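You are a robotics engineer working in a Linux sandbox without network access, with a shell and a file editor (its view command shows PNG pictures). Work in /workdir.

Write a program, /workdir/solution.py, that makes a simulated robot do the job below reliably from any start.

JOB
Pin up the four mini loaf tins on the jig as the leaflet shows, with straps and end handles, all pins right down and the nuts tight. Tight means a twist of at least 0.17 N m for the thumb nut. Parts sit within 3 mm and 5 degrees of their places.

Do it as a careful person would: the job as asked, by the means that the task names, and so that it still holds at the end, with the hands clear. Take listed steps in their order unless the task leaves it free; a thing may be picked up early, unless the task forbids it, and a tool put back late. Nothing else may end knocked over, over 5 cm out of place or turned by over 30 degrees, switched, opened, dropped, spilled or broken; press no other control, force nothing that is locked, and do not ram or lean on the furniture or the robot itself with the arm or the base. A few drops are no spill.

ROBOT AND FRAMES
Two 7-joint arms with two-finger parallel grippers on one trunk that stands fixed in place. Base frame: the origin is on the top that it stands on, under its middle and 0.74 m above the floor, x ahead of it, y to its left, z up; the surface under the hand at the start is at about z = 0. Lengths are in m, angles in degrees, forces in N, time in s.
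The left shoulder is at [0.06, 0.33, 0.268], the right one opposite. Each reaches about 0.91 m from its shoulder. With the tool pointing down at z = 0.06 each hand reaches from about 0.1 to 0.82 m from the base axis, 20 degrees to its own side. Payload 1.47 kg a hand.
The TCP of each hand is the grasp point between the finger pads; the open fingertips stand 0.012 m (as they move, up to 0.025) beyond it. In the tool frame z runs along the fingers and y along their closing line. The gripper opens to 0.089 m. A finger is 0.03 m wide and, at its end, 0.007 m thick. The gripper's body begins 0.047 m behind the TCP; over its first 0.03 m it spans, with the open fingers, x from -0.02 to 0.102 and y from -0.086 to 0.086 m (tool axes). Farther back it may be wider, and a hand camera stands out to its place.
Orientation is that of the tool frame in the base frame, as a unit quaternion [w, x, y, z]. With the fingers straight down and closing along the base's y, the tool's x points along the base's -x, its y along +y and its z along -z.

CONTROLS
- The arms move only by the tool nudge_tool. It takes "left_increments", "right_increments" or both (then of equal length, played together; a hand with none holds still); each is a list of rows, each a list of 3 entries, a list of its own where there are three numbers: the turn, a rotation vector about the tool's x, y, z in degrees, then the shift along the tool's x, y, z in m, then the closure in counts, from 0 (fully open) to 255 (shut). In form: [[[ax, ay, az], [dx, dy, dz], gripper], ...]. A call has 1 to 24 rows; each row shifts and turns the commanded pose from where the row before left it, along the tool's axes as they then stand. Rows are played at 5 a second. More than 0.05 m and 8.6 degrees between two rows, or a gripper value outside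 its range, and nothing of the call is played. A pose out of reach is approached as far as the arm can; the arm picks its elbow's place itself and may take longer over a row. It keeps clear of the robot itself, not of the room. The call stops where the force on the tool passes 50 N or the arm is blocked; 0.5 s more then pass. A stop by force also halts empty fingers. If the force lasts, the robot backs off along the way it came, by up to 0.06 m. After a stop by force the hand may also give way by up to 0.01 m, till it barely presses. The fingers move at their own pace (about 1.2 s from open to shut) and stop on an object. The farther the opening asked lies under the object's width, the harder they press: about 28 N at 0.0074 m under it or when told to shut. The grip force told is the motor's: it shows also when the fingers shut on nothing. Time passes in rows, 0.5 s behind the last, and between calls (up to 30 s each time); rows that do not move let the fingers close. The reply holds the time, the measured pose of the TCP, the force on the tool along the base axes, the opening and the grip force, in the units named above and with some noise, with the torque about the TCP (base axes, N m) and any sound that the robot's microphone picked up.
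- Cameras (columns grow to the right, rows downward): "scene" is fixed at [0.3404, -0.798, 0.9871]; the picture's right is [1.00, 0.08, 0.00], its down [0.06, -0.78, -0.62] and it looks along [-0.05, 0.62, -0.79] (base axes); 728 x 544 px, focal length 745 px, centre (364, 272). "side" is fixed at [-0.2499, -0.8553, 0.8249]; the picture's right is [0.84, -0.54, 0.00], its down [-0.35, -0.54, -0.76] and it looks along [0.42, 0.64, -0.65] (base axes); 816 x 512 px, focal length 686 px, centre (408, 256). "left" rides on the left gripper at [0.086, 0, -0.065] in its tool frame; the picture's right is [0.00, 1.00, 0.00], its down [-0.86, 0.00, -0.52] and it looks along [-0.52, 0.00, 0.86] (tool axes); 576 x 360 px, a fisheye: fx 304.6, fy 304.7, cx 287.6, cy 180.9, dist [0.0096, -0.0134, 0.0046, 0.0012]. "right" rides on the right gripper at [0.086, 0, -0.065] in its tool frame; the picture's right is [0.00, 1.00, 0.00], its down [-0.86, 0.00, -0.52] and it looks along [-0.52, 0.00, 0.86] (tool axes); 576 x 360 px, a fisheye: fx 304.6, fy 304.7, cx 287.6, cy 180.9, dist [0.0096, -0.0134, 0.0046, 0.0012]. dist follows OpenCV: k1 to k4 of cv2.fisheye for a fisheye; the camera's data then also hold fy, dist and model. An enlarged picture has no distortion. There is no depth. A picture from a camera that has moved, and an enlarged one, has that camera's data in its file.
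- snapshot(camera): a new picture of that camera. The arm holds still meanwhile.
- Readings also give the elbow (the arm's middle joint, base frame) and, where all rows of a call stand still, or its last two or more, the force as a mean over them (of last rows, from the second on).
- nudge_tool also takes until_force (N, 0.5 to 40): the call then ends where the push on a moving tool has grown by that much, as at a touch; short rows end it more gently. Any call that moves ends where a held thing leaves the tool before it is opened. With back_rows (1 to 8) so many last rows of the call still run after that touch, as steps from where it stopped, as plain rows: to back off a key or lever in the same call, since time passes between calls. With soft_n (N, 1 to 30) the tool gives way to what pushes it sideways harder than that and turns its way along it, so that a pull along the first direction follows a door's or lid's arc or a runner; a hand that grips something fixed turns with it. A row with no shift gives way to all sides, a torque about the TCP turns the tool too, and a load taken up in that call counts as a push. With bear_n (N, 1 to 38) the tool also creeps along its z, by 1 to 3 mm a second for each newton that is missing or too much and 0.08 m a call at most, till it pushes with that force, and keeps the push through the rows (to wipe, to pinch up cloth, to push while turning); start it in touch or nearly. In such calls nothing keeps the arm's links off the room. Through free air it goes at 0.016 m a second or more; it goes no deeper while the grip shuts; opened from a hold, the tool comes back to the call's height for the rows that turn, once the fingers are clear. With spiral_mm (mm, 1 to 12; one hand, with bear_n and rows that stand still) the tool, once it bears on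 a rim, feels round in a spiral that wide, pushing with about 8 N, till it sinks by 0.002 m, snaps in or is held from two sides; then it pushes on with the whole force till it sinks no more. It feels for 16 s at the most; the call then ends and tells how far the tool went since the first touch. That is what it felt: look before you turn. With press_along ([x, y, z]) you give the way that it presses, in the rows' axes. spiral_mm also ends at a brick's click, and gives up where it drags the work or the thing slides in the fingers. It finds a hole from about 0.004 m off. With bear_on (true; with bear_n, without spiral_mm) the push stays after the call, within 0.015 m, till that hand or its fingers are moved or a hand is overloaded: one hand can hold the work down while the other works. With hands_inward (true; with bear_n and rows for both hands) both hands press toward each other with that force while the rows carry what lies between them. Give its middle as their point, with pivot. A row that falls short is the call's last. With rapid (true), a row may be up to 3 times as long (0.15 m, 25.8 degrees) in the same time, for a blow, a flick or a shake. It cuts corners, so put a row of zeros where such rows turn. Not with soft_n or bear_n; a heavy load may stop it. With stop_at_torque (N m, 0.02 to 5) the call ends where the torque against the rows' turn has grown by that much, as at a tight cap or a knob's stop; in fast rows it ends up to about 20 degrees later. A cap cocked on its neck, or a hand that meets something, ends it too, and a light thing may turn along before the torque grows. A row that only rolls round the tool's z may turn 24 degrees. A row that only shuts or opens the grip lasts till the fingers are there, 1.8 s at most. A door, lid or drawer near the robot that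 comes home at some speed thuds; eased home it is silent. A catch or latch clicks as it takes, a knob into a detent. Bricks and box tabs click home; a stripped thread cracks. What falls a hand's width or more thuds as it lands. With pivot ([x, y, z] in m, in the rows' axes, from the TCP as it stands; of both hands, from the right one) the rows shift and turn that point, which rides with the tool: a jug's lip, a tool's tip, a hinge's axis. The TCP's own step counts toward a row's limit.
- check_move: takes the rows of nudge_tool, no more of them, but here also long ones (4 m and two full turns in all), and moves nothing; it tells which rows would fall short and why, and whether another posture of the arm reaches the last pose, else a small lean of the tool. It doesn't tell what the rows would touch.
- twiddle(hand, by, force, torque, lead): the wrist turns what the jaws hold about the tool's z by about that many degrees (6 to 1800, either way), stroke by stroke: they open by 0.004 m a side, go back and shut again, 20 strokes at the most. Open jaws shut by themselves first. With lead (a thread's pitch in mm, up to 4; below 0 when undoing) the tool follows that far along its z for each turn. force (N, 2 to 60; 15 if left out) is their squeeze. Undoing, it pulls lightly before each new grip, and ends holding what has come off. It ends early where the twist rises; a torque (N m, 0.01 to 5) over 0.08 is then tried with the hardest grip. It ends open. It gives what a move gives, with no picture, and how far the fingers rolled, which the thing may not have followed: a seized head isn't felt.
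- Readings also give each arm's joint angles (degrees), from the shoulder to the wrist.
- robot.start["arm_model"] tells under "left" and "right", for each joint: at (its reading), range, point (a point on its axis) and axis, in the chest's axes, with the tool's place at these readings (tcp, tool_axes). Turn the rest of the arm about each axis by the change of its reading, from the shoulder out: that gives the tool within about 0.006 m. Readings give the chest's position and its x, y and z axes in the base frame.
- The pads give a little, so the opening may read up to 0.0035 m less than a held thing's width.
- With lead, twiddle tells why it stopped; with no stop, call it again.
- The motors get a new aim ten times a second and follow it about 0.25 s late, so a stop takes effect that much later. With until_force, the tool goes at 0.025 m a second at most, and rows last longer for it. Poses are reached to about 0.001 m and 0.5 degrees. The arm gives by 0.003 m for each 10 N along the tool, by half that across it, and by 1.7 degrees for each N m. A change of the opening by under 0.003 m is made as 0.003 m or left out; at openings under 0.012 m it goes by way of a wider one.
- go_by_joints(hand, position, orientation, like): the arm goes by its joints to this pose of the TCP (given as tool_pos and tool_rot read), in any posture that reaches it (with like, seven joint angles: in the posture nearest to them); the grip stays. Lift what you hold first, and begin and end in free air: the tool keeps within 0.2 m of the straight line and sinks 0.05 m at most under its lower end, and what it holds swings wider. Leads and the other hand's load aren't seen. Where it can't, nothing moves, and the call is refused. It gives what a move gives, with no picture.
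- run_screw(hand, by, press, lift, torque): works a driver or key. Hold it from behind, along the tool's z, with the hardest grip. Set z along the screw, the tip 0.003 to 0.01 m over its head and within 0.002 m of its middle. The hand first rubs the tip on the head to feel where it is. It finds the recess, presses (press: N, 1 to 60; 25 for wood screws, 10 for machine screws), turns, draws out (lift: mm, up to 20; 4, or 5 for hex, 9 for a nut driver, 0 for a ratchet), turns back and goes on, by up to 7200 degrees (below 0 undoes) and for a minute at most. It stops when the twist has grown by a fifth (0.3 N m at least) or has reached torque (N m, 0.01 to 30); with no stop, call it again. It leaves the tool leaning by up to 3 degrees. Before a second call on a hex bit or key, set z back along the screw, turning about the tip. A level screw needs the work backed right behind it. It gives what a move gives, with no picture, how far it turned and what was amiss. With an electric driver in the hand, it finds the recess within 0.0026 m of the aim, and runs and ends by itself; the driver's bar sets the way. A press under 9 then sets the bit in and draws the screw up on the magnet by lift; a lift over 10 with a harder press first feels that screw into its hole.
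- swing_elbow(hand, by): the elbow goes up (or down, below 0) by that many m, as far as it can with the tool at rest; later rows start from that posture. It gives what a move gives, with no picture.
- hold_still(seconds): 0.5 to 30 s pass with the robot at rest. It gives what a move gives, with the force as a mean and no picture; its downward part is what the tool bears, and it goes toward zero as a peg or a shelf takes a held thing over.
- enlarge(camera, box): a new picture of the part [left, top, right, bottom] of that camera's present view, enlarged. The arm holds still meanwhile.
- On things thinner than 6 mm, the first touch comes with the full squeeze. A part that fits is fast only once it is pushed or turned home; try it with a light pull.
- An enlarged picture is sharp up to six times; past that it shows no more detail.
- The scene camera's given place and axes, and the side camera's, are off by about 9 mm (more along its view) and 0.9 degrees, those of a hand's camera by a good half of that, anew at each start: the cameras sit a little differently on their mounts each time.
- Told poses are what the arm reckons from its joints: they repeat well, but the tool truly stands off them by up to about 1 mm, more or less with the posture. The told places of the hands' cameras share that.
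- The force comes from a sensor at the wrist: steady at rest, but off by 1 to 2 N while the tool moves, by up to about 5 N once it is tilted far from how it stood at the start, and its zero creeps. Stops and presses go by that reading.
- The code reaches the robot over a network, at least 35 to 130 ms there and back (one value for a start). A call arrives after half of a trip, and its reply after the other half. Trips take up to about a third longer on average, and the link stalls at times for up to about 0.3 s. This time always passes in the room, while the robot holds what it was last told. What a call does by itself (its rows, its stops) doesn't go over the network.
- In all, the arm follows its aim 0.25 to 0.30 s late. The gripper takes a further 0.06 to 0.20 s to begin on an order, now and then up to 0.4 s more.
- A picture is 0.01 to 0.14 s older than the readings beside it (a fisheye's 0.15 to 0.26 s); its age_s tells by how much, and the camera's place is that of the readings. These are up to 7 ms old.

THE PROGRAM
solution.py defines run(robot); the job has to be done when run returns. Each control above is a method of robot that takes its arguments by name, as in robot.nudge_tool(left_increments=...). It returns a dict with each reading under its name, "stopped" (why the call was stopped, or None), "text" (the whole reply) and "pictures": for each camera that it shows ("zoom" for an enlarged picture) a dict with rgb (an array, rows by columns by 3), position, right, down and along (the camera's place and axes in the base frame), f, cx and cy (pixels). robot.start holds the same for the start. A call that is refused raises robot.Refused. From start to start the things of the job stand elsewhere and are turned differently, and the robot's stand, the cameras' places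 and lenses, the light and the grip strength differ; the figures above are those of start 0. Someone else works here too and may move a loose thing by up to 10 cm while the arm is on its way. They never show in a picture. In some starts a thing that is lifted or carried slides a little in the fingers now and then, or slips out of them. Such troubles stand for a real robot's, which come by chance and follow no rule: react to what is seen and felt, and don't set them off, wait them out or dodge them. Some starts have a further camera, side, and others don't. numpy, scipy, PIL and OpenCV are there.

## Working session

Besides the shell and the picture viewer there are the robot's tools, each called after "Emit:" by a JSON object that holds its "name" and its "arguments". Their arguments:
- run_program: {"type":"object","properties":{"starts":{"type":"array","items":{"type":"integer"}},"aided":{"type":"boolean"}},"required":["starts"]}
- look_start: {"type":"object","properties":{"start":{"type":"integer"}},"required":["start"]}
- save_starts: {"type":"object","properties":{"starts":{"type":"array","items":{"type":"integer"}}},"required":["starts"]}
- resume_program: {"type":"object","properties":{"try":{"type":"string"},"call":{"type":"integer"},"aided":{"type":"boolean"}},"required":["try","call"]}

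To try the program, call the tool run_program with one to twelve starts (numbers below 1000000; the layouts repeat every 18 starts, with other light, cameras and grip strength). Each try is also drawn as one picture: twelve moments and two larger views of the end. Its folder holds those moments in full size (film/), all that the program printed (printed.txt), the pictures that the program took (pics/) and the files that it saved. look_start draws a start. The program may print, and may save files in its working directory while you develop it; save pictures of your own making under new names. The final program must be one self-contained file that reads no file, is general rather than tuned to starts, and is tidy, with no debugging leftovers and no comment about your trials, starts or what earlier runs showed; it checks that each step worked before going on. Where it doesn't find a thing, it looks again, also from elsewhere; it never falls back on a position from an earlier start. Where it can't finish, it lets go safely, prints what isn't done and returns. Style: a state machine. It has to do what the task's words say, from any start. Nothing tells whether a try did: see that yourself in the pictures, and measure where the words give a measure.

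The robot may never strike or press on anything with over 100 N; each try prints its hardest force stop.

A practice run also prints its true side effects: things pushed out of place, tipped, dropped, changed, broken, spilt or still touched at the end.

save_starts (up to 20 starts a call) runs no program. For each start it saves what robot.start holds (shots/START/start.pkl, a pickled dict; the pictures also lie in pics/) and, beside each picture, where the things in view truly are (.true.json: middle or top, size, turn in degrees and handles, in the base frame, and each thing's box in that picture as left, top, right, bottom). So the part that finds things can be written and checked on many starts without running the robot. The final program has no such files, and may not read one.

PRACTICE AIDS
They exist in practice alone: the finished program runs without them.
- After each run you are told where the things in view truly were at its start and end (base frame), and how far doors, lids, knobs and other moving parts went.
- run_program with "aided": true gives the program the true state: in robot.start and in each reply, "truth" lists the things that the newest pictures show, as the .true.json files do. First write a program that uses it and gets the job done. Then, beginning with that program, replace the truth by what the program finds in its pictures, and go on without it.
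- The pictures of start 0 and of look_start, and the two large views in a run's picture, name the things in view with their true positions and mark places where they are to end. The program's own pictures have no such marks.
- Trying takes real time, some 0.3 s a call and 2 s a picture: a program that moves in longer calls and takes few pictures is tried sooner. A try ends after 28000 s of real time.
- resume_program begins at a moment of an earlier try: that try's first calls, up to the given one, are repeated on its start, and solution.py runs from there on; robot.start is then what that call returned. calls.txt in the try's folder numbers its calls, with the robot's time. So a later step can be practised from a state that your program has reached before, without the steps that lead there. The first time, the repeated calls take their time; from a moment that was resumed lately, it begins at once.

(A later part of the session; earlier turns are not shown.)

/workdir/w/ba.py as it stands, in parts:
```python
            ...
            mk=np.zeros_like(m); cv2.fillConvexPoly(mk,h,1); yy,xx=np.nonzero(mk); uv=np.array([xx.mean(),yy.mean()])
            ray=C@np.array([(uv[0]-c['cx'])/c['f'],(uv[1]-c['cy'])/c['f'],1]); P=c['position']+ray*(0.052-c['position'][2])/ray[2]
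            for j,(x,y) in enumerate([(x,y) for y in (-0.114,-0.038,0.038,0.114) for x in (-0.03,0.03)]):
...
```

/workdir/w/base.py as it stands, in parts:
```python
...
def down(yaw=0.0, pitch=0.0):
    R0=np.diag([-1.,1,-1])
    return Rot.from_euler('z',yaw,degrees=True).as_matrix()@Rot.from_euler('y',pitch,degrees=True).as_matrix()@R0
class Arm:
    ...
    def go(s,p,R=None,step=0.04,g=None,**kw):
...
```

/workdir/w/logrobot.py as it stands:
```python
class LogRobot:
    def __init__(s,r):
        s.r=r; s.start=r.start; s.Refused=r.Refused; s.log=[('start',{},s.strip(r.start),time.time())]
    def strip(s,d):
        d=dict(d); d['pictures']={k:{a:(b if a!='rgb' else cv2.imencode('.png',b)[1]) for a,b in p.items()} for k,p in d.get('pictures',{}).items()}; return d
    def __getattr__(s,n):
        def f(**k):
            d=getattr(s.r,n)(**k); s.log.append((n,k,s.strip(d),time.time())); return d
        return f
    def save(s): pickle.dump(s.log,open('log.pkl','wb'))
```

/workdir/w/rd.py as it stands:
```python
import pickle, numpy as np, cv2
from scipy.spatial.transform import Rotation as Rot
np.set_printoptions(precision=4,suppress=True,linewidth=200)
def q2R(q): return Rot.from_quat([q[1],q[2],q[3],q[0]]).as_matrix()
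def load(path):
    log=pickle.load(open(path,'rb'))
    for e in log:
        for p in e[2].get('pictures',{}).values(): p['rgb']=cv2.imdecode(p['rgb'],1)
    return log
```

```bash
cd /workdir; cat >> w/rd.py <<'E'
def proj(c,P,dr=(0,0,0),dt=(0,0,0)):
    C=Rot.from_matrix(np.array([c['right'],c['down'],c['along']]).T).as_matrix()
    Mnom=Rot.from_euler('zxy',[90,0,-31.13],degrees=True).as_matrix()
    pos=c['position']+C@Mnom.T@np.array(dt); C=C@Rot.from_rotvec(dr,degrees=True).as_matrix()
    q=(P-pos)@C
    if c.get('model')=='fisheye':
        r=np.hypot(q[...,0],q[...,1]); th=np.arctan2(r,q[...,2]); k=c['dist']
        d=th*(1+k[0]*th**2+k[1]*th**4+k[2]*th**6+k[3]*th**8)/np.maximum(r,1e-9)
        return np.stack([c['f']*q[...,0]*d+c['cx'],c['fy']*q[...,1]*d+c['cy']],-1)
    return np.stack([c['f']*q[...,0]/q[...,2]+c['cx'],c['f']*q[...,1]/q[...,2]+c['cy']],-1)
def ortho(c,x0,x1,y0,y1,z,res,grid=0.05,**k):
    X,Y=np.meshgrid(np.arange(x0,x1,res),np.arange(y1,y0,-res))
    uv=proj(c,np.stack([X,Y,np.full_like(X,z)],-1),**k).astype(np.float32)
    im=cv2.remap(c['rgb'],uv[...,0],uv[...,1],cv2.INTER_LINEAR)
    if grid:
        for x in np.arange(np.ceil(x0/grid)*grid,x1,grid):
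            u=int(round((x-x0)/res)); im[::4,min(u,im.shape[1]-1)]=(0,255,0); cv2.putText(im,'%.3g'%round(x,4),(u+2,10),0,0.35,(255,255,0))
        for y in np.arange(np.ceil(y0/grid)*grid,y1,grid):
            v=int(round((y1-y)/res)); im[min(v,im.shape[0]-1),::4]=(0,255,0); cv2.putText(im,'%.3g'%round(y,4),(2,v-2),0,0.35,(255,255,0))
    return im
def save(n,im): cv2.imwrite(n,np.ascontiguousarray(im[...,::-1]))
def pic(path):
    import json
    c={k:(np.array(v) if isinstance(v,list) else v) for k,v in json.load(open(path[:-4]+'.json')).items()}; c['rgb']=cv2.imread(path)[...,::-1].copy(); return c
E
python3 - <<'E'
import sys; sys.path.insert(0,'/workdir/w')
from rd import *
ims=[]
for s,y0 in ((0,-0.05),(11,0.05),(17,0.35)):
    c=pic(f'shots/{s}/pics/000_scene.png'); ims.append(ortho(c,-0.15,0.8,y0-0.65,y0+0.7,0,0.0015,0.1))
h=min(i.shape[0] for i in ims)
save('w/a.png',np.hstack([i[:h] for i in ims]))
E
```

```text
(no output)
```

View /workdir/w/a.png

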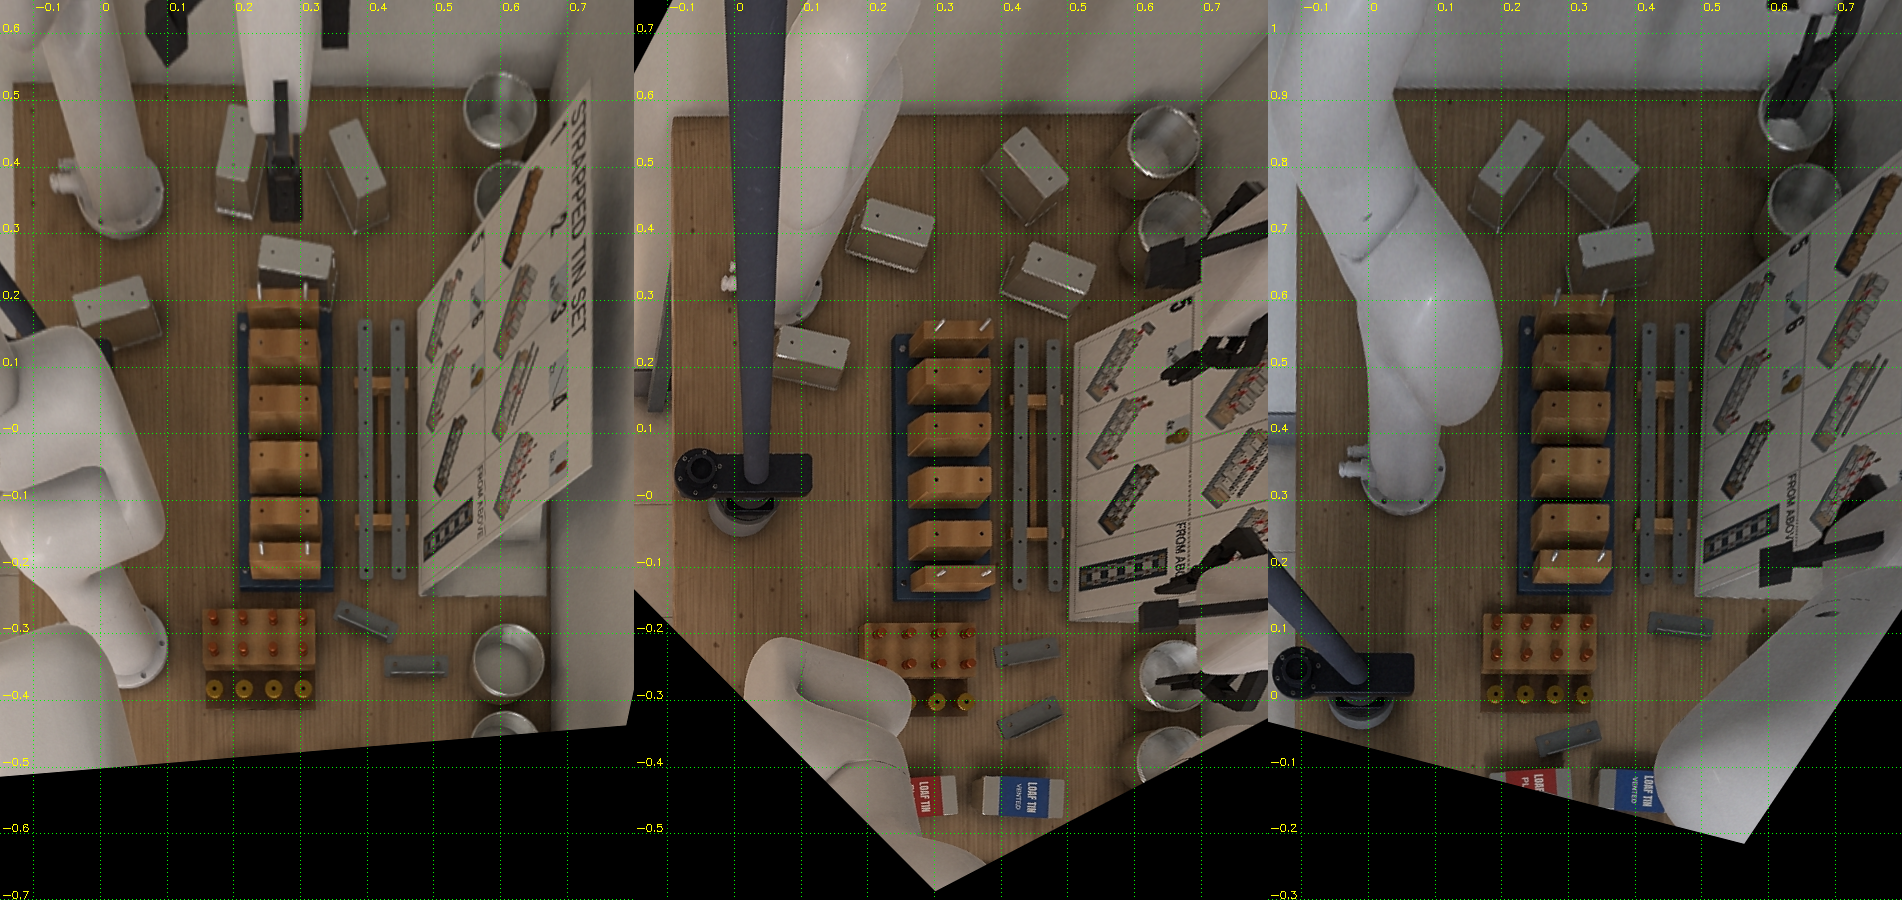

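```bash
cd /workdir; python3 - <<'E'
import sys; sys.path.insert(0,'/workdir/w')
from rd import *
K=dict(dr=(0.243,-0.153,0.87),dt=(0.0041,-0.0022,-0.00046))
P='runs/003_start0/pics/'
a=ortho(pic(P+'011_zoom.png'),0.235,0.365,-0.26,-0.13,0.0567,0.0002,0.01,**K)
b=ortho(pic(P+'028_zoom.png'),0.43,0.56,-0.40,-0.27,0.0025,0.0002,0.01)
c=ortho(pic('runs/002_start0/pics/003_zoom.png'),0.385,0.515,-0.26,-0.13,0.0167,0.0002,0.01,**K)
h=min(i.shape[0] for i in (a,b,c))
save('w/a.png',np.clip(np.hstack([i[:h] for i in (a,b,c)])*1.4,0,255).astype(np.uint8))
E
cat w/base.py > solution.py; cat >> solution.py <<'E'
def run(robot):
    tins=[t for t in robot.start['truth'] if t['name']=='mini loaf tin'] if isinstance(robot.start['truth'],list) else [t for t in robot.start['truth']['things'] if t['name']=='mini loaf tin']
    y0=[t for t in (robot.start['truth'] if isinstance(robot.start['truth'],list) else robot.start['truth']['things']) if t['name']=='flat strap'][-1]['centre'][1]
    A={s:Arm(robot,s) for s in ('left','right')}
    def path(a,poses):
        rows=[];p,R=a.p,a.R
        for q,S in poses:
            rows.append([Rot.from_matrix(R.T@S).as_rotvec(degrees=True).tolist(),(R.T@(q-p)).tolist(),0]); p,R=q,S
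        return rows
    A['right'].go([0.3,-0.45,0.35],down(0)); A['right'].go([0.3,-0.45,0.35],down(90)); A['right'].go([0.35,-0.33,0.35],down(180))
    a=A['left']; j7=a.last['left_joint angles'][6]
    a.go([0.38,a.p[1],0.35],down(90 if j7<0 else -90)); a.go([0.38,0.3,0.35],down(180))
    for side in ('left','right'):
        a=A[side]
        if side=='right':
            A['left'].go([0.40,0.36,0.6],down(180)); a.go([0.32,0.0,0.25],down(230))
        for t in tins:
            c=np.array(t['centre']); c[2]=0.045
            r=np.hypot(*(c[:2]-[0.06,0.33]))
            if r>0.27: continue
            print(side,t['centre'],t['yaw'],'r',round(r,3))
            for flip in (0,180):
                out=[]
                for pitch in (-45,-30,-15,0,15,30,45):
                    R=down(t['yaw']+90+flip,pitch)
                    mid=Rot.from_matrix(a.R)*Rot.from_rotvec(Rot.from_matrix(a.R.T@R).as_rotvec()/2)
                    res=robot.check_move(**{side+'_increments':path(a,[(c+[0,0,0.1],R),(c,R)])})['text']
                    out.append('%d:%s'%(pitch,'OK' if 'fall short' not in res else ('P' if 'no clear posture' not in res else '')+('body' if 'body' in res else 'x')))
                    if pitch==0: txt=res
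                print('   ',(t['yaw']+90+flip+180)%360,' '.join(out),'|',txt[:230] if side=='left' and flip==0 else '')
E
```

```text
(no output)
```

View /workdir/w/a.png

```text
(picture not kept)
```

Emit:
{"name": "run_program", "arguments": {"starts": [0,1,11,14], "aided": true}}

```text
start 0: the program ran to its end; ended at 24 s after 63 calls; force stops 0; side effects: none; picture: runs/006_start0/film.png
truly, at the start (base frame, m): mini loaf tin middle [0.055, 0.139, 0.021], turned -73.0 degrees; mini loaf tin middle [0.237, 0.362, 0.021], turned 168.0 degrees; mini loaf tin middle [0.317, 0.203, 0.021], turned -100.0 degrees; mini loaf tin middle [0.407, 0.342, 0.021], turned 24.0 degrees; flat strap middle [0.418, -0.05, 0.015], turned -90.0 degrees; flat strap middle [0.466, -0.05, 0.015], turned -90.0 degrees; tack pin middle [0.195, -0.305, 0.025], turned -90.0 degrees; tack pin middle [0.195, -0.35, 0.025], turned -90.0 degrees; tack pin middle [0.238, -0.305, 0.025], turned -90.0 degrees; tack pin middle [0.238, -0.35, 0.025], turned -90.0 degrees; tack pin middle [0.281, -0.305, 0.025], turned -90.0 degrees; tack pin middle [0.281, -0.35, 0.025], turned -90.0 degrees; tack pin middle [0.324, -0.305, 0.025], turned -90.0 degrees; tack pin middle [0.324, -0.35, 0.025], turned -90.0 degrees; end handle middle [0.418, -0.294, 0.009], turned -114.0 degrees; end handle middle [0.493, -0.36, 0.009], turned -90.0 degrees
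truly, at the end (base frame, m): mini loaf tin middle [0.055, 0.139, 0.021], turned -73.0 degrees; mini loaf tin middle [0.237, 0.362, 0.021], turned 168.0 degrees; mini loaf tin middle [0.317, 0.203, 0.021], turned -100.0 degrees; mini loaf tin middle [0.407, 0.342, 0.021], turned 24.0 degrees; flat strap middle [0.418, -0.05, 0.015], turned -90.0 degrees; flat strap middle [0.466, -0.05, 0.015], turned -90.0 degrees; tack pin middle [0.195, -0.305, 0.025], turned -90.0 degrees; tack pin middle [0.195, -0.35, 0.025], turned -90.0 degrees; tack pin middle [0.238, -0.305, 0.025], turned -90.0 degrees; tack pin middle [0.238, -0.35, 0.025], turned -90.0 degrees; tack pin middle [0.281, -0.305, 0.025], turned -90.0 degrees; tack pin middle [0.281, -0.35, 0.025], turned -90.0 degrees; tack pin middle [0.324, -0.305, 0.025], turned -90.0 degrees; tack pin middle [0.324, -0.35, 0.025], turned -90.0 degrees; end handle middle [0.418, -0.294, 0.009], turned -114.0 degrees; end handle middle [0.493, -0.36, 0.009], turned -90.0 degrees
right go [ 0.3  -0.45  0.35] -> [ 0.3001 -0.4493  0.3504] 2.3 []
right go [ 0.3  -0.45  0.35] -> [ 0.3005 -0.4507  0.3502] 5.3 []
right go [ 0.35 -0.33  0.35] -> [ 0.3504 -0.3301  0.3506] 8.3 []
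left go [ 0.38   -0.0449  0.35  ] -> [ 0.3804 -0.0444  0.3497] 11.3 []
left go [0.38 0.3  0.35] -> [0.3788 0.2998 0.3494] 14.5 []
left [0.055, 0.139, 0.021] -73.0 r 0.191
    197.0 -45:OK -30:OK -15:OK 0:OK 15:OK 30:OK 45:OK | every row is in reach
    17.0 -45:OK -30:OK -15:OK 0:OK 15:OK 30:OK 45:OK | 
left [0.237, 0.362, 0.021] 168.0 r 0.18
    78.0 -45:OK -30:OK -15:OK 0:OK 15:Px 30:body 45:body | every row is in reach
    258.0 -45:body -30:OK -15:Px 0:OK 15:OK 30:OK 45:OK | 
left go [0.4  0.36 0.6 ] -> [0.4016 0.3583 0.6002] 18.4 []
right go [0.32 0.   0.25] -> [ 0.3223 -0.0005  0.2515] 21.6 []
right [0.055, 0.139, 0.021] -73.0 r 0.191
    197.0 -45:Pbody -30:OK -15:Px 0:Px 15:Px 30:OK 45:OK | 
    17.0 -45:OK -30:OK -15:Px 0:Px 15:OK 30:OK 45:body | 
right [0.237, 0.362, 0.021] 168.0 r 0.18
    78.0 -45:x -30:x -15:x 0:OK 15:OK 30:OK 45:body | 
    258.0 -45:body -30:OK -15:OK 0:OK 15:x 30:x 45:x |

start 1: the program ran to its end; ended at 19 s after 63 calls; force stops 0; side effects: none; picture: runs/006_start1/film.png
truly, at the start (base frame, m): mini loaf tin middle [0.094, 0.236, 0.021], turned 98.0 degrees; mini loaf tin middle [0.25, 0.453, 0.021], turned 32.0 degrees; mini loaf tin middle [0.381, 0.308, 0.021], turned -80.0 degrees; mini loaf tin middle [0.459, 0.402, 0.021], turned -82.0 degrees; flat strap middle [0.418, 0.05, 0.015], turned -90.0 degrees; flat strap middle [0.466, 0.05, 0.015], turned -90.0 degrees; tack pin middle [0.195, -0.205, 0.025], turned -90.0 degrees; tack pin middle [0.195, -0.25, 0.025], turned -90.0 degrees; tack pin middle [0.238, -0.205, 0.025], turned -90.0 degrees; tack pin middle [0.238, -0.25, 0.025], turned -90.0 degrees; tack pin middle [0.281, -0.205, 0.025], turned -90.0 degrees; tack pin middle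 [0.281, -0.25, 0.025], turned -90.0 degrees; tack pin middle [0.324, -0.205, 0.025], turned -90.0 degrees; tack pin middle [0.324, -0.25, 0.025], turned -90.0 degrees; end handle middle [0.478, -0.229, 0.009], turned -82.0 degrees; end handle middle [0.415, -0.327, 0.009], turned -101.0 degrees
truly, at the end (base frame, m): mini loaf tin middle [0.094, 0.236, 0.021], turned 98.0 degrees; mini loaf tin middle [0.25, 0.453, 0.021], turned 32.0 degrees; mini loaf tin middle [0.381, 0.308, 0.021], turned -80.0 degrees; mini loaf tin middle [0.459, 0.402, 0.021], turned -82.0 degrees; flat strap middle [0.418, 0.05, 0.015], turned -90.0 degrees; flat strap middle [0.466, 0.05, 0.015], turned -90.0 degrees; tack pin middle [0.195, -0.205, 0.025], turned -90.0 degrees; tack pin middle [0.195, -0.25, 0.025], turned -90.0 degrees; tack pin middle [0.238, -0.205, 0.025], turned -90.0 degrees; tack pin middle [0.238, -0.25, 0.025], turned -90.0 degrees; tack pin middle [0.281, -0.205, 0.025], turned -90.0 degrees; tack pin middle [0.281, -0.25, 0.025], turned -90.0 degrees; tack pin middle [0.324, -0.205, 0.025], turned -90.0 degrees; tack pin middle [0.324, -0.25, 0.025], turned -90.0 degrees; end handle middle [0.478, -0.229, 0.009], turned -82.0 degrees; end handle middle [0.415, -0.327, 0.009], turned -101.0 degrees
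right go [ 0.3  -0.45  0.35] -> [ 0.2997 -0.4497  0.3495] 1.9 []
right go [ 0.3  -0.45  0.35] -> [ 0.3006 -0.4496  0.3497] 4.5 []
right go [ 0.35 -0.33  0.35] -> [ 0.3003 -0.4497  0.35  ] 5.3 []
left go [0.38   0.0814 0.35  ] -> [0.3796 0.0817 0.3507] 8.3 []
left go [0.38 0.3  0.35] -> [0.3803 0.3006 0.3497] 11.3 []
left [0.094, 0.236, 0.021] 98.0 r 0.1
    8.0 -45:body -30:body -15:body 0:body 15:body 30:body 45:body | left hand would fall short: row 1, 2 (row 1: the arm would meet the robot's body; short by 0.077 m and 2.0 degrees; no clear posture reaches the last pose from here)
    188.0 -45:body -30:body -15:body 0:body 15:body 30:body 45:body | 
left [0.25, 0.453, 0.021] 32.0 r 0.226
    302.0 -45:OK -30:OK -15:OK 0:OK 15:OK 30:OK 45:OK | every row is in reach
    122.0 -45:OK -30:OK -15:OK 0:OK 15:OK 30:OK 45:OK | 
left go [0.4  0.36 0.6 ] -> [0.4    0.3591 0.5999] 15.6 []
right go [0.32 0.   0.25] -> [ 0.3004 -0.4482  0.3495] 16.4 []
right [0.094, 0.236, 0.021] 98.0 r 0.1
    8.0 -45:x -30:x -15:x 0:x 15:x 30:x 45:x | 
    188.0 -45:x -30:x -15:x 0:x 15:x 30:x 45:x | 
right [0.25, 0.453, 0.021] 32.0 r 0.226
    302.0 -45:Px -30:x -15:x 0:x 15:x 30:x 45:x | 
    122.0 -45:x -30:x -15:x 0:x 15:x 30:x 45:Px |

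start 11: the program ran to its end; ended at 16 s after 63 calls; force stops 0; side effects: none; picture: runs/006_start11/film.png
truly, at the start (base frame, m): mini loaf tin middle [0.098, 0.213, 0.021], turned 77.0 degrees; mini loaf tin middle [0.223, 0.396, 0.021], turned -107.0 degrees; mini loaf tin middle [0.458, 0.328, 0.021], turned -111.0 degrees; mini loaf tin middle [0.425, 0.484, 0.021], turned -141.0 degrees; flat strap middle [0.416, 0.053, 0.015], turned -91.0 degrees; flat strap middle [0.466, 0.05, 0.015], turned -90.0 degrees; tack pin middle [0.195, -0.205, 0.025], turned -90.0 degrees; tack pin middle [0.195, -0.25, 0.025], turned -90.0 degrees; tack pin middle [0.238, -0.205, 0.025], turned -90.0 degrees; tack pin middle [0.238, -0.25, 0.025], turned -90.0 degrees; tack pin middle [0.281, -0.205, 0.025], turned -90.0 degrees; tack pin middle [0.281, -0.25, 0.025], turned -90.0 degrees; tack pin middle [0.324, -0.205, 0.025], turned -90.0 degrees; tack pin middle [0.324, -0.25, 0.025], turned -90.0 degrees; end handle middle [0.432, -0.227, 0.009], turned -80.0 degrees; end handle middle [0.436, -0.327, 0.009], turned -65.0 degrees
truly, at the end (base frame, m): mini loaf tin middle [0.098, 0.213, 0.021], turned 77.0 degrees; mini loaf tin middle [0.223, 0.396, 0.021], turned -107.0 degrees; mini loaf tin middle [0.458, 0.328, 0.021], turned -111.0 degrees; mini loaf tin middle [0.425, 0.484, 0.021], turned -141.0 degrees; flat strap middle [0.416, 0.053, 0.015], turned -91.0 degrees; flat strap middle [0.466, 0.05, 0.015], turned -90.0 degrees; tack pin middle [0.195, -0.205, 0.025], turned -90.0 degrees; tack pin middle [0.195, -0.25, 0.025], turned -90.0 degrees; tack pin middle [0.238, -0.205, 0.025], turned -90.0 degrees; tack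 pin middle [0.238, -0.25, 0.025], turned -90.0 degrees; tack pin middle [0.281, -0.205, 0.025], turned -90.0 degrees; tack pin middle [0.281, -0.25, 0.025], turned -90.0 degrees; tack pin middle [0.324, -0.205, 0.025], turned -90.0 degrees; tack pin middle [0.324, -0.25, 0.025], turned -90.0 degrees; end handle middle [0.432, -0.227, 0.009], turned -80.0 degrees; end handle middle [0.436, -0.327, 0.009], turned -65.0 degrees
right go [ 0.3  -0.45  0.35] -> [ 0.3    -0.4505  0.35  ] 2.0 []
right go [ 0.3  -0.45  0.35] -> [ 0.3007 -0.4504  0.3498] 4.6 []
right go [ 0.35 -0.33  0.35] -> [ 0.3005 -0.4506  0.3499] 5.4 []
left go [0.38  0.059 0.35 ] -> [0.3801 0.0588 0.3496] 8.3 []
left go [0.38 0.3  0.35] -> [0.3801 0.3002 0.3503] 11.3 []
left [0.098, 0.213, 0.021] 77.0 r 0.123
    347.0 -45:body -30:body -15:body 0:body 15:body 30:body 45:body | left hand would fall short: row 1, 2 (row 1: the arm would meet the robot's body; short by 0.022 m and 1.0 degrees; no clear posture reaches the last pose from here)
    167.0 -45:body -30:body -15:body 0:body 15:body 30:body 45:body | 
left [0.223, 0.396, 0.021] -107.0 r 0.176
    163.0 -45:Pbody -30:Px -15:Px 0:Px 15:OK 30:OK 45:OK | left hand would fall short: row 2 (row 2: joint 4, 7 at its end (1 is at the shoulder); short by 0.03 m and 0.0 degrees; another posture of the arm reaches the last pose)
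    343.0 -45:OK -30:OK -15:OK 0:OK 15:Px 30:Px 45:x | 
left go [0.4  0.36 0.6 ] -> [0.4004 0.3585 0.6004] 14.4 []
right go [0.32 0.   0.25] -> [ 0.3005 -0.4444  0.3489] 15.2 []
right [0.098, 0.213, 0.021] 77.0 r 0.123
    347.0 -45:x -30:x -15:x 0:x 15:x 30:x 45:x | 
    167.0 -45:x -30:x -15:x 0:x 15:x 30:x 45:x | 
right [0.223, 0.396, 0.021] -107.0 r 0.176
    163.0 -45:x -30:x -15:x 0:x 15:x 30:x 45:x | 
    343.0 -45:x -30:x -15:x 0:x 15:x 30:x 45:x |

start 14: the program ran to its end; ended at 17 s after 63 calls; force stops 0; side effects: none; picture: runs/006_start14/film.png
truly, at the start (base frame, m): mini loaf tin middle [0.225, 0.338, 0.021], turned -91.0 degrees; mini loaf tin middle [0.188, 0.432, 0.021], turned 116.0 degrees; mini loaf tin middle [0.377, 0.31, 0.021], turned -102.0 degrees; mini loaf tin middle [0.32, 0.481, 0.021], turned -171.0 degrees; flat strap middle [0.418, 0.05, 0.015], turned -90.0 degrees; flat strap middle [0.466, 0.05, 0.015], turned -90.0 degrees; tack pin middle [0.195, -0.205, 0.025], turned -90.0 degrees; tack pin middle [0.195, -0.25, 0.025], turned -90.0 degrees; tack pin middle [0.238, -0.205, 0.025], turned -90.0 degrees; tack pin middle [0.238, -0.25, 0.025], turned -90.0 degrees; tack pin middle [0.281, -0.205, 0.025], turned -90.0 degrees; tack pin middle [0.281, -0.25, 0.025], turned -90.0 degrees; tack pin middle [0.324, -0.205, 0.025], turned -90.0 degrees; tack pin middle [0.324, -0.25, 0.025], turned -90.0 degrees; end handle middle [0.483, -0.243, 0.009], turned -89.0 degrees; end handle middle [0.495, -0.312, 0.009], turned -74.0 degrees
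truly, at the end (base frame, m): mini loaf tin middle [0.225, 0.338, 0.021], turned -91.0 degrees; mini loaf tin middle [0.188, 0.432, 0.021], turned 116.0 degrees; mini loaf tin middle [0.377, 0.31, 0.021], turned -102.0 degrees; mini loaf tin middle [0.32, 0.481, 0.021], turned -171.0 degrees; flat strap middle [0.418, 0.05, 0.015], turned -90.0 degrees; flat strap middle [0.466, 0.05, 0.015], turned -90.0 degrees; tack pin middle [0.195, -0.205, 0.025], turned -90.0 degrees; tack pin middle [0.195, -0.25, 0.025], turned -90.0 degrees; tack pin middle [0.238, -0.205, 0.025], turned -90.0 degrees; tack pin middle [0.238, -0.25, 0.025], turned -90.0 degrees; tack pin middle [0.281, -0.205, 0.025], turned -90.0 degrees; tack pin middle [0.281, -0.25, 0.025], turned -90.0 degrees; tack pin middle [0.324, -0.205, 0.025], turned -90.0 degrees; tack pin middle [0.324, -0.25, 0.025], turned -90.0 degrees; end handle middle [0.483, -0.243, 0.009], turned -89.0 degrees; end handle middle [0.495, -0.312, 0.009], turned -74.0 degrees
right go [ 0.3  -0.45  0.35] -> [ 0.3    -0.4503  0.3502] 1.8 []
right go [ 0.3  -0.45  0.35] -> [ 0.3003 -0.4502  0.3496] 4.4 []
right go [ 0.35 -0.33  0.35] -> [ 0.3001 -0.4503  0.3498] 5.2 []
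left go [0.38   0.0501 0.35  ] -> [0.3797 0.0506 0.3499] 8.2 []
left go [0.38 0.3  0.35] -> [0.3794 0.3002 0.3493] 11.2 []
left [0.225, 0.338, 0.021] -91.0 r 0.165
    179.0 -45:body -30:body -15:body 0:body 15:OK 30:OK 45:OK | left hand would fall short: row 2 (row 2: the arm would meet the robot's body; short by 0.098 m and 0.0 degrees; no clear posture reaches the last pose from here; it does with the tool turned by [-10.0, 11.0, 0.0] degrees about th
    359.0 -45:OK -30:OK -15:OK 0:Px 15:x 30:x 45:x | 
left [0.188, 0.432, 0.021] 116.0 r 0.164
    26.0 -45:OK -30:OK -15:OK 0:Px 15:x 30:x 45:x | left hand would fall short: row 2 (row 2: joint 2, 4 at its end (1 is at the shoulder); short by 0.013 m and 0.0 degrees; another posture of the arm reaches the last pose)
    206.0 -45:x -30:x -15:body 0:body 15:OK 30:OK 45:OK | 
left go [0.4  0.36 0.6 ] -> [0.3994 0.3592 0.6007] 14.9 []
right go [0.32 0.   0.25] -> [ 0.3001 -0.4449  0.3489] 15.7 []
right [0.225, 0.338, 0.021] -91.0 r 0.165
    179.0 -45:x -30:x -15:x 0:x 15:Px 30:x 45:x | 
    359.0 -45:x -30:x -15:Px 0:Px 15:x 30:x 45:x | 
right [0.188, 0.432, 0.021] 116.0 r 0.164
    26.0 -45:x -30:x -15:x 0:x 15:x 30:x 45:x | 
    206.0 -45:x -30:x -15:x 0:x 15:x 30:x 45:x |
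```

```bash
cd /workdir; ls runs
```

```text
002_start0
003_start0
004_start1
005_start0
006_start0
006_start1
006_start11
006_start14
```

```bash
cd /workdir; python3 - <<'E'
import sys; sys.path.insert(0,'/workdir/w')
from rd import *
log=load('/workdir/runs/005_start0/log.pkl')
for n,k,d,t in log[-21:]:
    print(k.get('left_increments',[[0,0]])[0][1],d['left_tool_pos'],d['left_tool_rot'],d['left_joint angles'],d['left_wrist_force'])
print(log[-1][2]['text'][-600:])
E
```

```text
Traceback (most recent call last):
  File "<stdin>", line 5, in <module>
KeyError: 'left_tool_pos'
```

```bash
cd /workdir; python3 - <<'E'
import sys; sys.path.insert(0,'/workdir/w')
from rd import *
log=load('/workdir/runs/005_start0/log.pkl')
for n,k,d,t in log[-20:]:
    print(k.get('left_increments',[[0,0]])[0][1],d['left_tool_pos'],d['left_tool_rot'],d['left_joint angles'],d['left_wrist_force'])
print(log[-1][2]['text'][-400:])
E
```

```text
[0.002, 0, 0] [0.3113, -0.0491, 0.1245] [-0.001, -0.001, 1.0, 0.003] [40.6, 5.7, 16.1, 128.6, -2.4, 46.2, -121.6] [0.2, -0.1, 0.3]
[0, 0, 0] [0.3116, -0.0491, 0.1246] [-0.001, -0.001, 1.0, 0.003] [40.6, 5.7, 16.1, 128.6, -2.4, 46.2, -121.6] [0.3, 0.0, 0.2]
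[0.001, 0, 0] [0.3103, -0.0496, 0.1247] [-0.001, -0.001, 1.0, 0.003] [40.6, 5.7, 16.2, 128.7, -2.3, 46.1, -121.5] [0.2, -0.3, 0.4]
[0, 0, 0] [0.3105, -0.0496, 0.1247] [-0.001, -0.001, 1.0, 0.003] [40.6, 5.7, 16.2, 128.7, -2.3, 46.2, -121.5] [0.4, -0.2, 0.3]
[0.0005, 0, 0] [0.3097, -0.0494, 0.1244] [-0.001, -0.001, 1.0, 0.003] [40.6, 5.6, 16.2, 128.8, -2.3, 46.1, -121.5] [0.0, -0.4, 0.4]
[0, 0, 0] [0.3095, -0.0495, 0.1245] [-0.001, -0.001, 1.0, 0.003] [40.7, 5.6, 16.2, 128.8, -2.3, 46.1, -121.4] [0.0, -0.2, 0.4]
[0.0005, 0, 0] [0.3095, -0.0496, 0.1245] [-0.001, -0.001, 1.0, 0.003] [40.7, 5.6, 16.2, 128.8, -2.3, 46.1, -121.4] [0.1, -0.4, 0.3]
[0, 0, 0] [0.3095, -0.0495, 0.1245] [-0.001, -0.001, 1.0, 0.003] [40.7, 5.6, 16.2, 128.8, -2.3, 46.1, -121.4] [0.1, -0.4, 0.2]
[-0.0005, 0, 0] [0.3095, -0.0496, 0.1245] [-0.001, -0.001, 1.0, 0.003] [40.7, 5.6, 16.2, 128.8, -2.3, 46.1, -121.4] [0.1, -0.3, 0.2]
[0, 0, 0] [0.3095, -0.0496, 0.1245] [-0.001, -0.001, 1.0, 0.003] [40.7, 5.6, 16.2, 128.8, -2.3, 46.1, -121.4] [0.1, -0.5, 0.3]
[-0.0005, 0, 0] [0.3106, -0.0496, 0.1247] [-0.001, -0.001, 1.0, 0.003] [40.6, 5.7, 16.2, 128.7, -2.3, 46.1, -121.5] [0.2, -0.2, 0.0]
[0, 0, 0] [0.3104, -0.0496, 0.1246] [-0.001, -0.001, 1.0, 0.003] [40.6, 5.7, 16.2, 128.7, -2.3, 46.1, -121.5] [0.2, -0.2, 0.0]
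[-0.001, 0, 0] [0.3116, -0.0494, 0.1247] [-0.001, -0.001, 1.0, 0.003] [40.5, 5.8, 16.1, 128.6, -2.4, 46.2, -121.6] [0.0, -0.2, 0.2]
[0, 0, 0] [0.3114, -0.0494, 0.1247] [-0.001, -0.001, 1.0, 0.003] [40.5, 5.8, 16.1, 128.6, -2.4, 46.1, -121.6] [0.1, -0.2, 0.2]
[0.0002, 0, 0] [0.3114, -0.0494, 0.1247] [-0.001, -0.001, 1.0, 0.003] [40.5, 5.8, 16.1, 128.6, -2.4, 46.1, -121.6] [0.0, -0.2, 0.1]
[0, 0, 0] [0.3114, -0.0494, 0.1247] [-0.001, -0.001, 1.0, 0.003] [40.5, 5.8, 16.1, 128.6, -2.4, 46.1, -121.6] [0.2, -0.1, 0.1]
[0.0002, 0, 0] [0.3114, -0.0494, 0.1247] [-0.001, -0.001, 1.0, 0.003] [40.5, 5.8, 16.1, 128.6, -2.4, 46.1, -121.6] [0.1, -0.2, 0.1]
[0, 0, 0] [0.3114, -0.0494, 0.1247] [-0.001, -0.001, 1.0, 0.003] [40.5, 5.8, 16.1, 128.6, -2.4, 46.1, -121.6] [0.0, -0.1, 0.1]
[0.0002, 0, 0] [0.3104, -0.0495, 0.1245] [-0.001, -0.001, 1.0, 0.003] [40.6, 5.7, 16.2, 128.7, -2.3, 46.1, -121.5] [-0.1, -0.1, 0.1]
[0, 0, 0] [0.3105, -0.0495, 0.1246] [-0.001, -0.001, 1.0, 0.003] [40.6, 5.7, 16.2, 128.7, -2.3, 46.1, -121.5] [0.0, -0.1, 0.1]
: [-0.3, 0.1, -0.1]
right_mean force: [-0.23, 0.03, -0.12]
right_moment: [-0.01, -0.04, 0.0]
right_width: 0.0887
right_grip_force: 0.0
right_joint angles: [-68.7, -15.2, -2.5, 115.8, -0.6, 79.4, 109.0]
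right_elbow: [0.048, -0.306, 0.5651]
left joints allow a turn about the tool's z of: [50.0, -300.0]
chest position: [-0.0, 0.0, 0.268]
chest axes: [[1.0, 0.0, 0.0], [0.0, 1.0, 0.0], [0.0, 0.0, 1.0]]
```

```bash
cd /workdir; cat > w/exp.py <<'E'
import numpy as np, cv2, pickle, time
from scipy.spatial.transform import Rotation as Rot
np.set_printoptions(precision=4,suppress=True,linewidth=200)
UP=np.array([0,0,1.])
def rz(a): return Rot.from_euler('z',a,degrees=True).as_matrix()
def wrap(a,p=360.): return (a+p/2)%p-p/2
def frame(psi,tilt=0.): return rz(psi)@Rot.from_euler('y',-tilt,degrees=True).as_matrix()@np.diag([1.,-1,-1])
def facing(R): return np.degrees(np.arctan2(R[0,1],-R[1,1]))
def q2R(q): return Rot.from_quat([q[1],q[2],q[3],q[0]]).as_matrix()
class Hand:
    def __init__(s,robot,side,g=0):
        s.robot=robot; s.side=side; s.last=robot.start; s.g=g
        s.sh=np.array([0.06,0.33 if side=='left' else -0.33]); s.sync()
    def rd(s,k): return s.last[s.side+'_'+k]
    def sync(s): s.p=np.array(s.rd('tool_pos')); s.R=q2R(s.rd('tool_rot')); s.n=1
    def head(s,p): d=p[:2]-s.sh; return np.degrees(np.arctan2(d[1],d[0]))
    def path(s,p,R,step,astep=8):
        j7=s.rd('joint angles')[6]*(1 if s.side=='left' else -1)
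        a0=facing(s.R); h0=s.head(s.p); h1=s.head(p)
        rel0=j7+wrap(a0-h0-j7); rel1=wrap(facing(R)-h1); turn=h1-h0+rel1-rel0
        if abs(wrap(turn))<20: turn=wrap(turn)
        L0=rz(-a0)@s.R; L1=rz(-facing(R))@R; rv=Rot.from_matrix(L0.T@L1).as_rotvec()
        n=max(1,int(np.ceil(max(np.linalg.norm(p-s.p)/step,np.hypot(turn,np.degrees(np.linalg.norm(rv)))/astep))))
        rmin=min(np.linalg.norm(p[:2]-s.sh),np.linalg.norm(s.p[:2]-s.sh),0.25)
        out=[]
        for t in np.arange(1,n+1)/n:
            q=s.p+t*(p-s.p); d=q[:2]-s.sh; r=np.linalg.norm(d)
            if r<rmin-0.005: q[:2]=s.sh+d/r*rmin
            out.append((q,rz(a0+t*turn)@L0@Rot.from_rotvec(t*rv).as_matrix()))
        return out
    def rows(s,poses):
        rows=[];p,R=s.p,s.R
        for q,S in poses:
            rows.append([Rot.from_matrix(R.T@S).as_rotvec(degrees=True).tolist(),(R.T@(q-p)).tolist(),s.g]); p,R=q,S
        return rows
    def go(s,p,R=None,step=0.035,tag='',**kw):
        p=np.array(p,float); R=s.R if R is None else R
        poses=s.path(p,R,step)
        for i in range(0,len(poses),24):
            s.last=s.robot.nudge_tool(**{s.side+'_increments':s.rows(poses[i:i+24])},**kw)
            s.p,s.R=poses[i:i+24][-1]
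            if s.last['stopped']: break
        s.after(kw,tag); return s.last
    def after(s,kw,tag):
        m=np.array(s.rd('tool_pos')); err=m-s.p
        if s.last['stopped'] or 'bear_n' in kw or np.linalg.norm(err)>0.003: s.sync()
        else:
            s.n=min(s.n+1,4); s.p=s.p+err/s.n
            s.R=s.R@Rot.from_rotvec(Rot.from_matrix(s.R.T@q2R(s.rd('tool_rot'))).as_rotvec()/s.n).as_matrix()
        if tag or np.linalg.norm(err)>0.003 or s.last['stopped']: s.show(tag,err)
    def show(s,tag,err=0):
        extra=[k+(': '+str(v) if v is not True else '') for k,v in s.last.items() if not any(k.startswith(x) for x in ('left_','right_','chest','text','truth','pictures','stopped')) and k!='t' and 'joints allow' not in k]
        print(tag,'t',s.last['t'],s.rd('tool_pos'),'err',np.round(np.array(err)*1000,1),'F',s.rd('wrist_force'),'M',s.rd('moment'),'w',s.rd('width'),s.rd('grip_force'),s.last['stopped'] or '',extra or '')
    def still(s,n=1,tag='',**kw):
        s.last=s.robot.nudge_tool(**{s.side+'_increments':[[[0,0,0],[0,0,0],s.g]]*n},**kw); s.after(kw,tag); return s.last
    def grip(s,w,tag=''):
        s.g=int(np.clip(round((0.0892-w)/0.000352),0,255)) if w>0 else 255
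        return s.still(1,tag)
    def zoom(s,box=(138,60,438,360)): return s.robot.enlarge(camera=s.side,box=list(box))
E
cat w/exp.py w/logrobot.py > solution.py; cat >> solution.py <<'E'
def run(robot):
    robot=LogRobot(robot)
    try: main(robot)
    finally: robot.save()
def main(robot):
    T=robot.start['truth']; T=T if isinstance(T,list) else T['things']
    y0=0.25
    L=Hand(robot,'left'); R=Hand(robot,'right')
    R.go([0.35,-0.35,0.35],frame(0))
    L.go([0.42,0.6,0.15],frame(90))
    for w in (0.0887,0.06,0.045,0.03,0.015,0):
        L.grip(w); L.go([0.44,0.62,0.035]); L.go([0.44,0.62,0.0],step=0.002,until_force=3,tag='touch %g'%w); L.go([0.44,0.62,0.04])
    tins=[t for t in T if t['name']=='mini loaf tin']
    for k,t in enumerate(tins):
        c=np.array(t['centre']); c[2]=0.046
        psi=t['yaw']+90; 
        if abs(wrap(psi-L.head(c)))>90: psi+=180
        L.go([L.p[0],L.p[1],0.13]); L.grip(0.07); L.go(c+0.085*UP,frame(psi)); L.zoom()
        L.go(c,step=0.02); L.grip(0,'grip tin'); L.go(c+0.085*UP,tag='lifted'); L.zoom()
        d=np.array([0.30,y0+0.078*(k-1.5),0.046+0.016])
        L.go([d[0],d[1],0.131],frame(0)); L.go(d+0.03*UP,step=0.02); L.zoom()
        L.go(d-0.006*UP,step=0.003,until_force=4,tag='seat tin'); L.grip(L.rd('width')+0.012); L.go(d+0.07*UP,step=0.02); L.zoom()
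    for k,(sx,x) in enumerate(((0.418,0.268),(0.466,0.332))):
        c=np.array([sx,y0,0.0125+0.024])
        L.grip(0.034); L.go([L.p[0],L.p[1],0.13]); L.go(c+0.07*UP,frame(90)); L.zoom()
        L.go(c,step=0.02,tag='at strap'); L.grip(0,'grip strap'); L.go(c+0.08*UP,step=0.02,tag='lifted'); L.zoom()
        d=np.array([x,y0,c[2]+0.058-0.0142])
        L.go(d+0.036*UP); L.go(d+0.024*UP,tag='hover'); L.zoom(); robot.enlarge(camera='scene',box=[200,130,520,400])
        L.go(d-0.004*UP,step=0.002,until_force=4,tag='seat strap'); L.grip(0.032); L.go(d+0.07*UP,step=0.02); L.zoom()
    robot.enlarge(camera='scene',box=[200,130,520,400])
E
```

```text
(no output)
```

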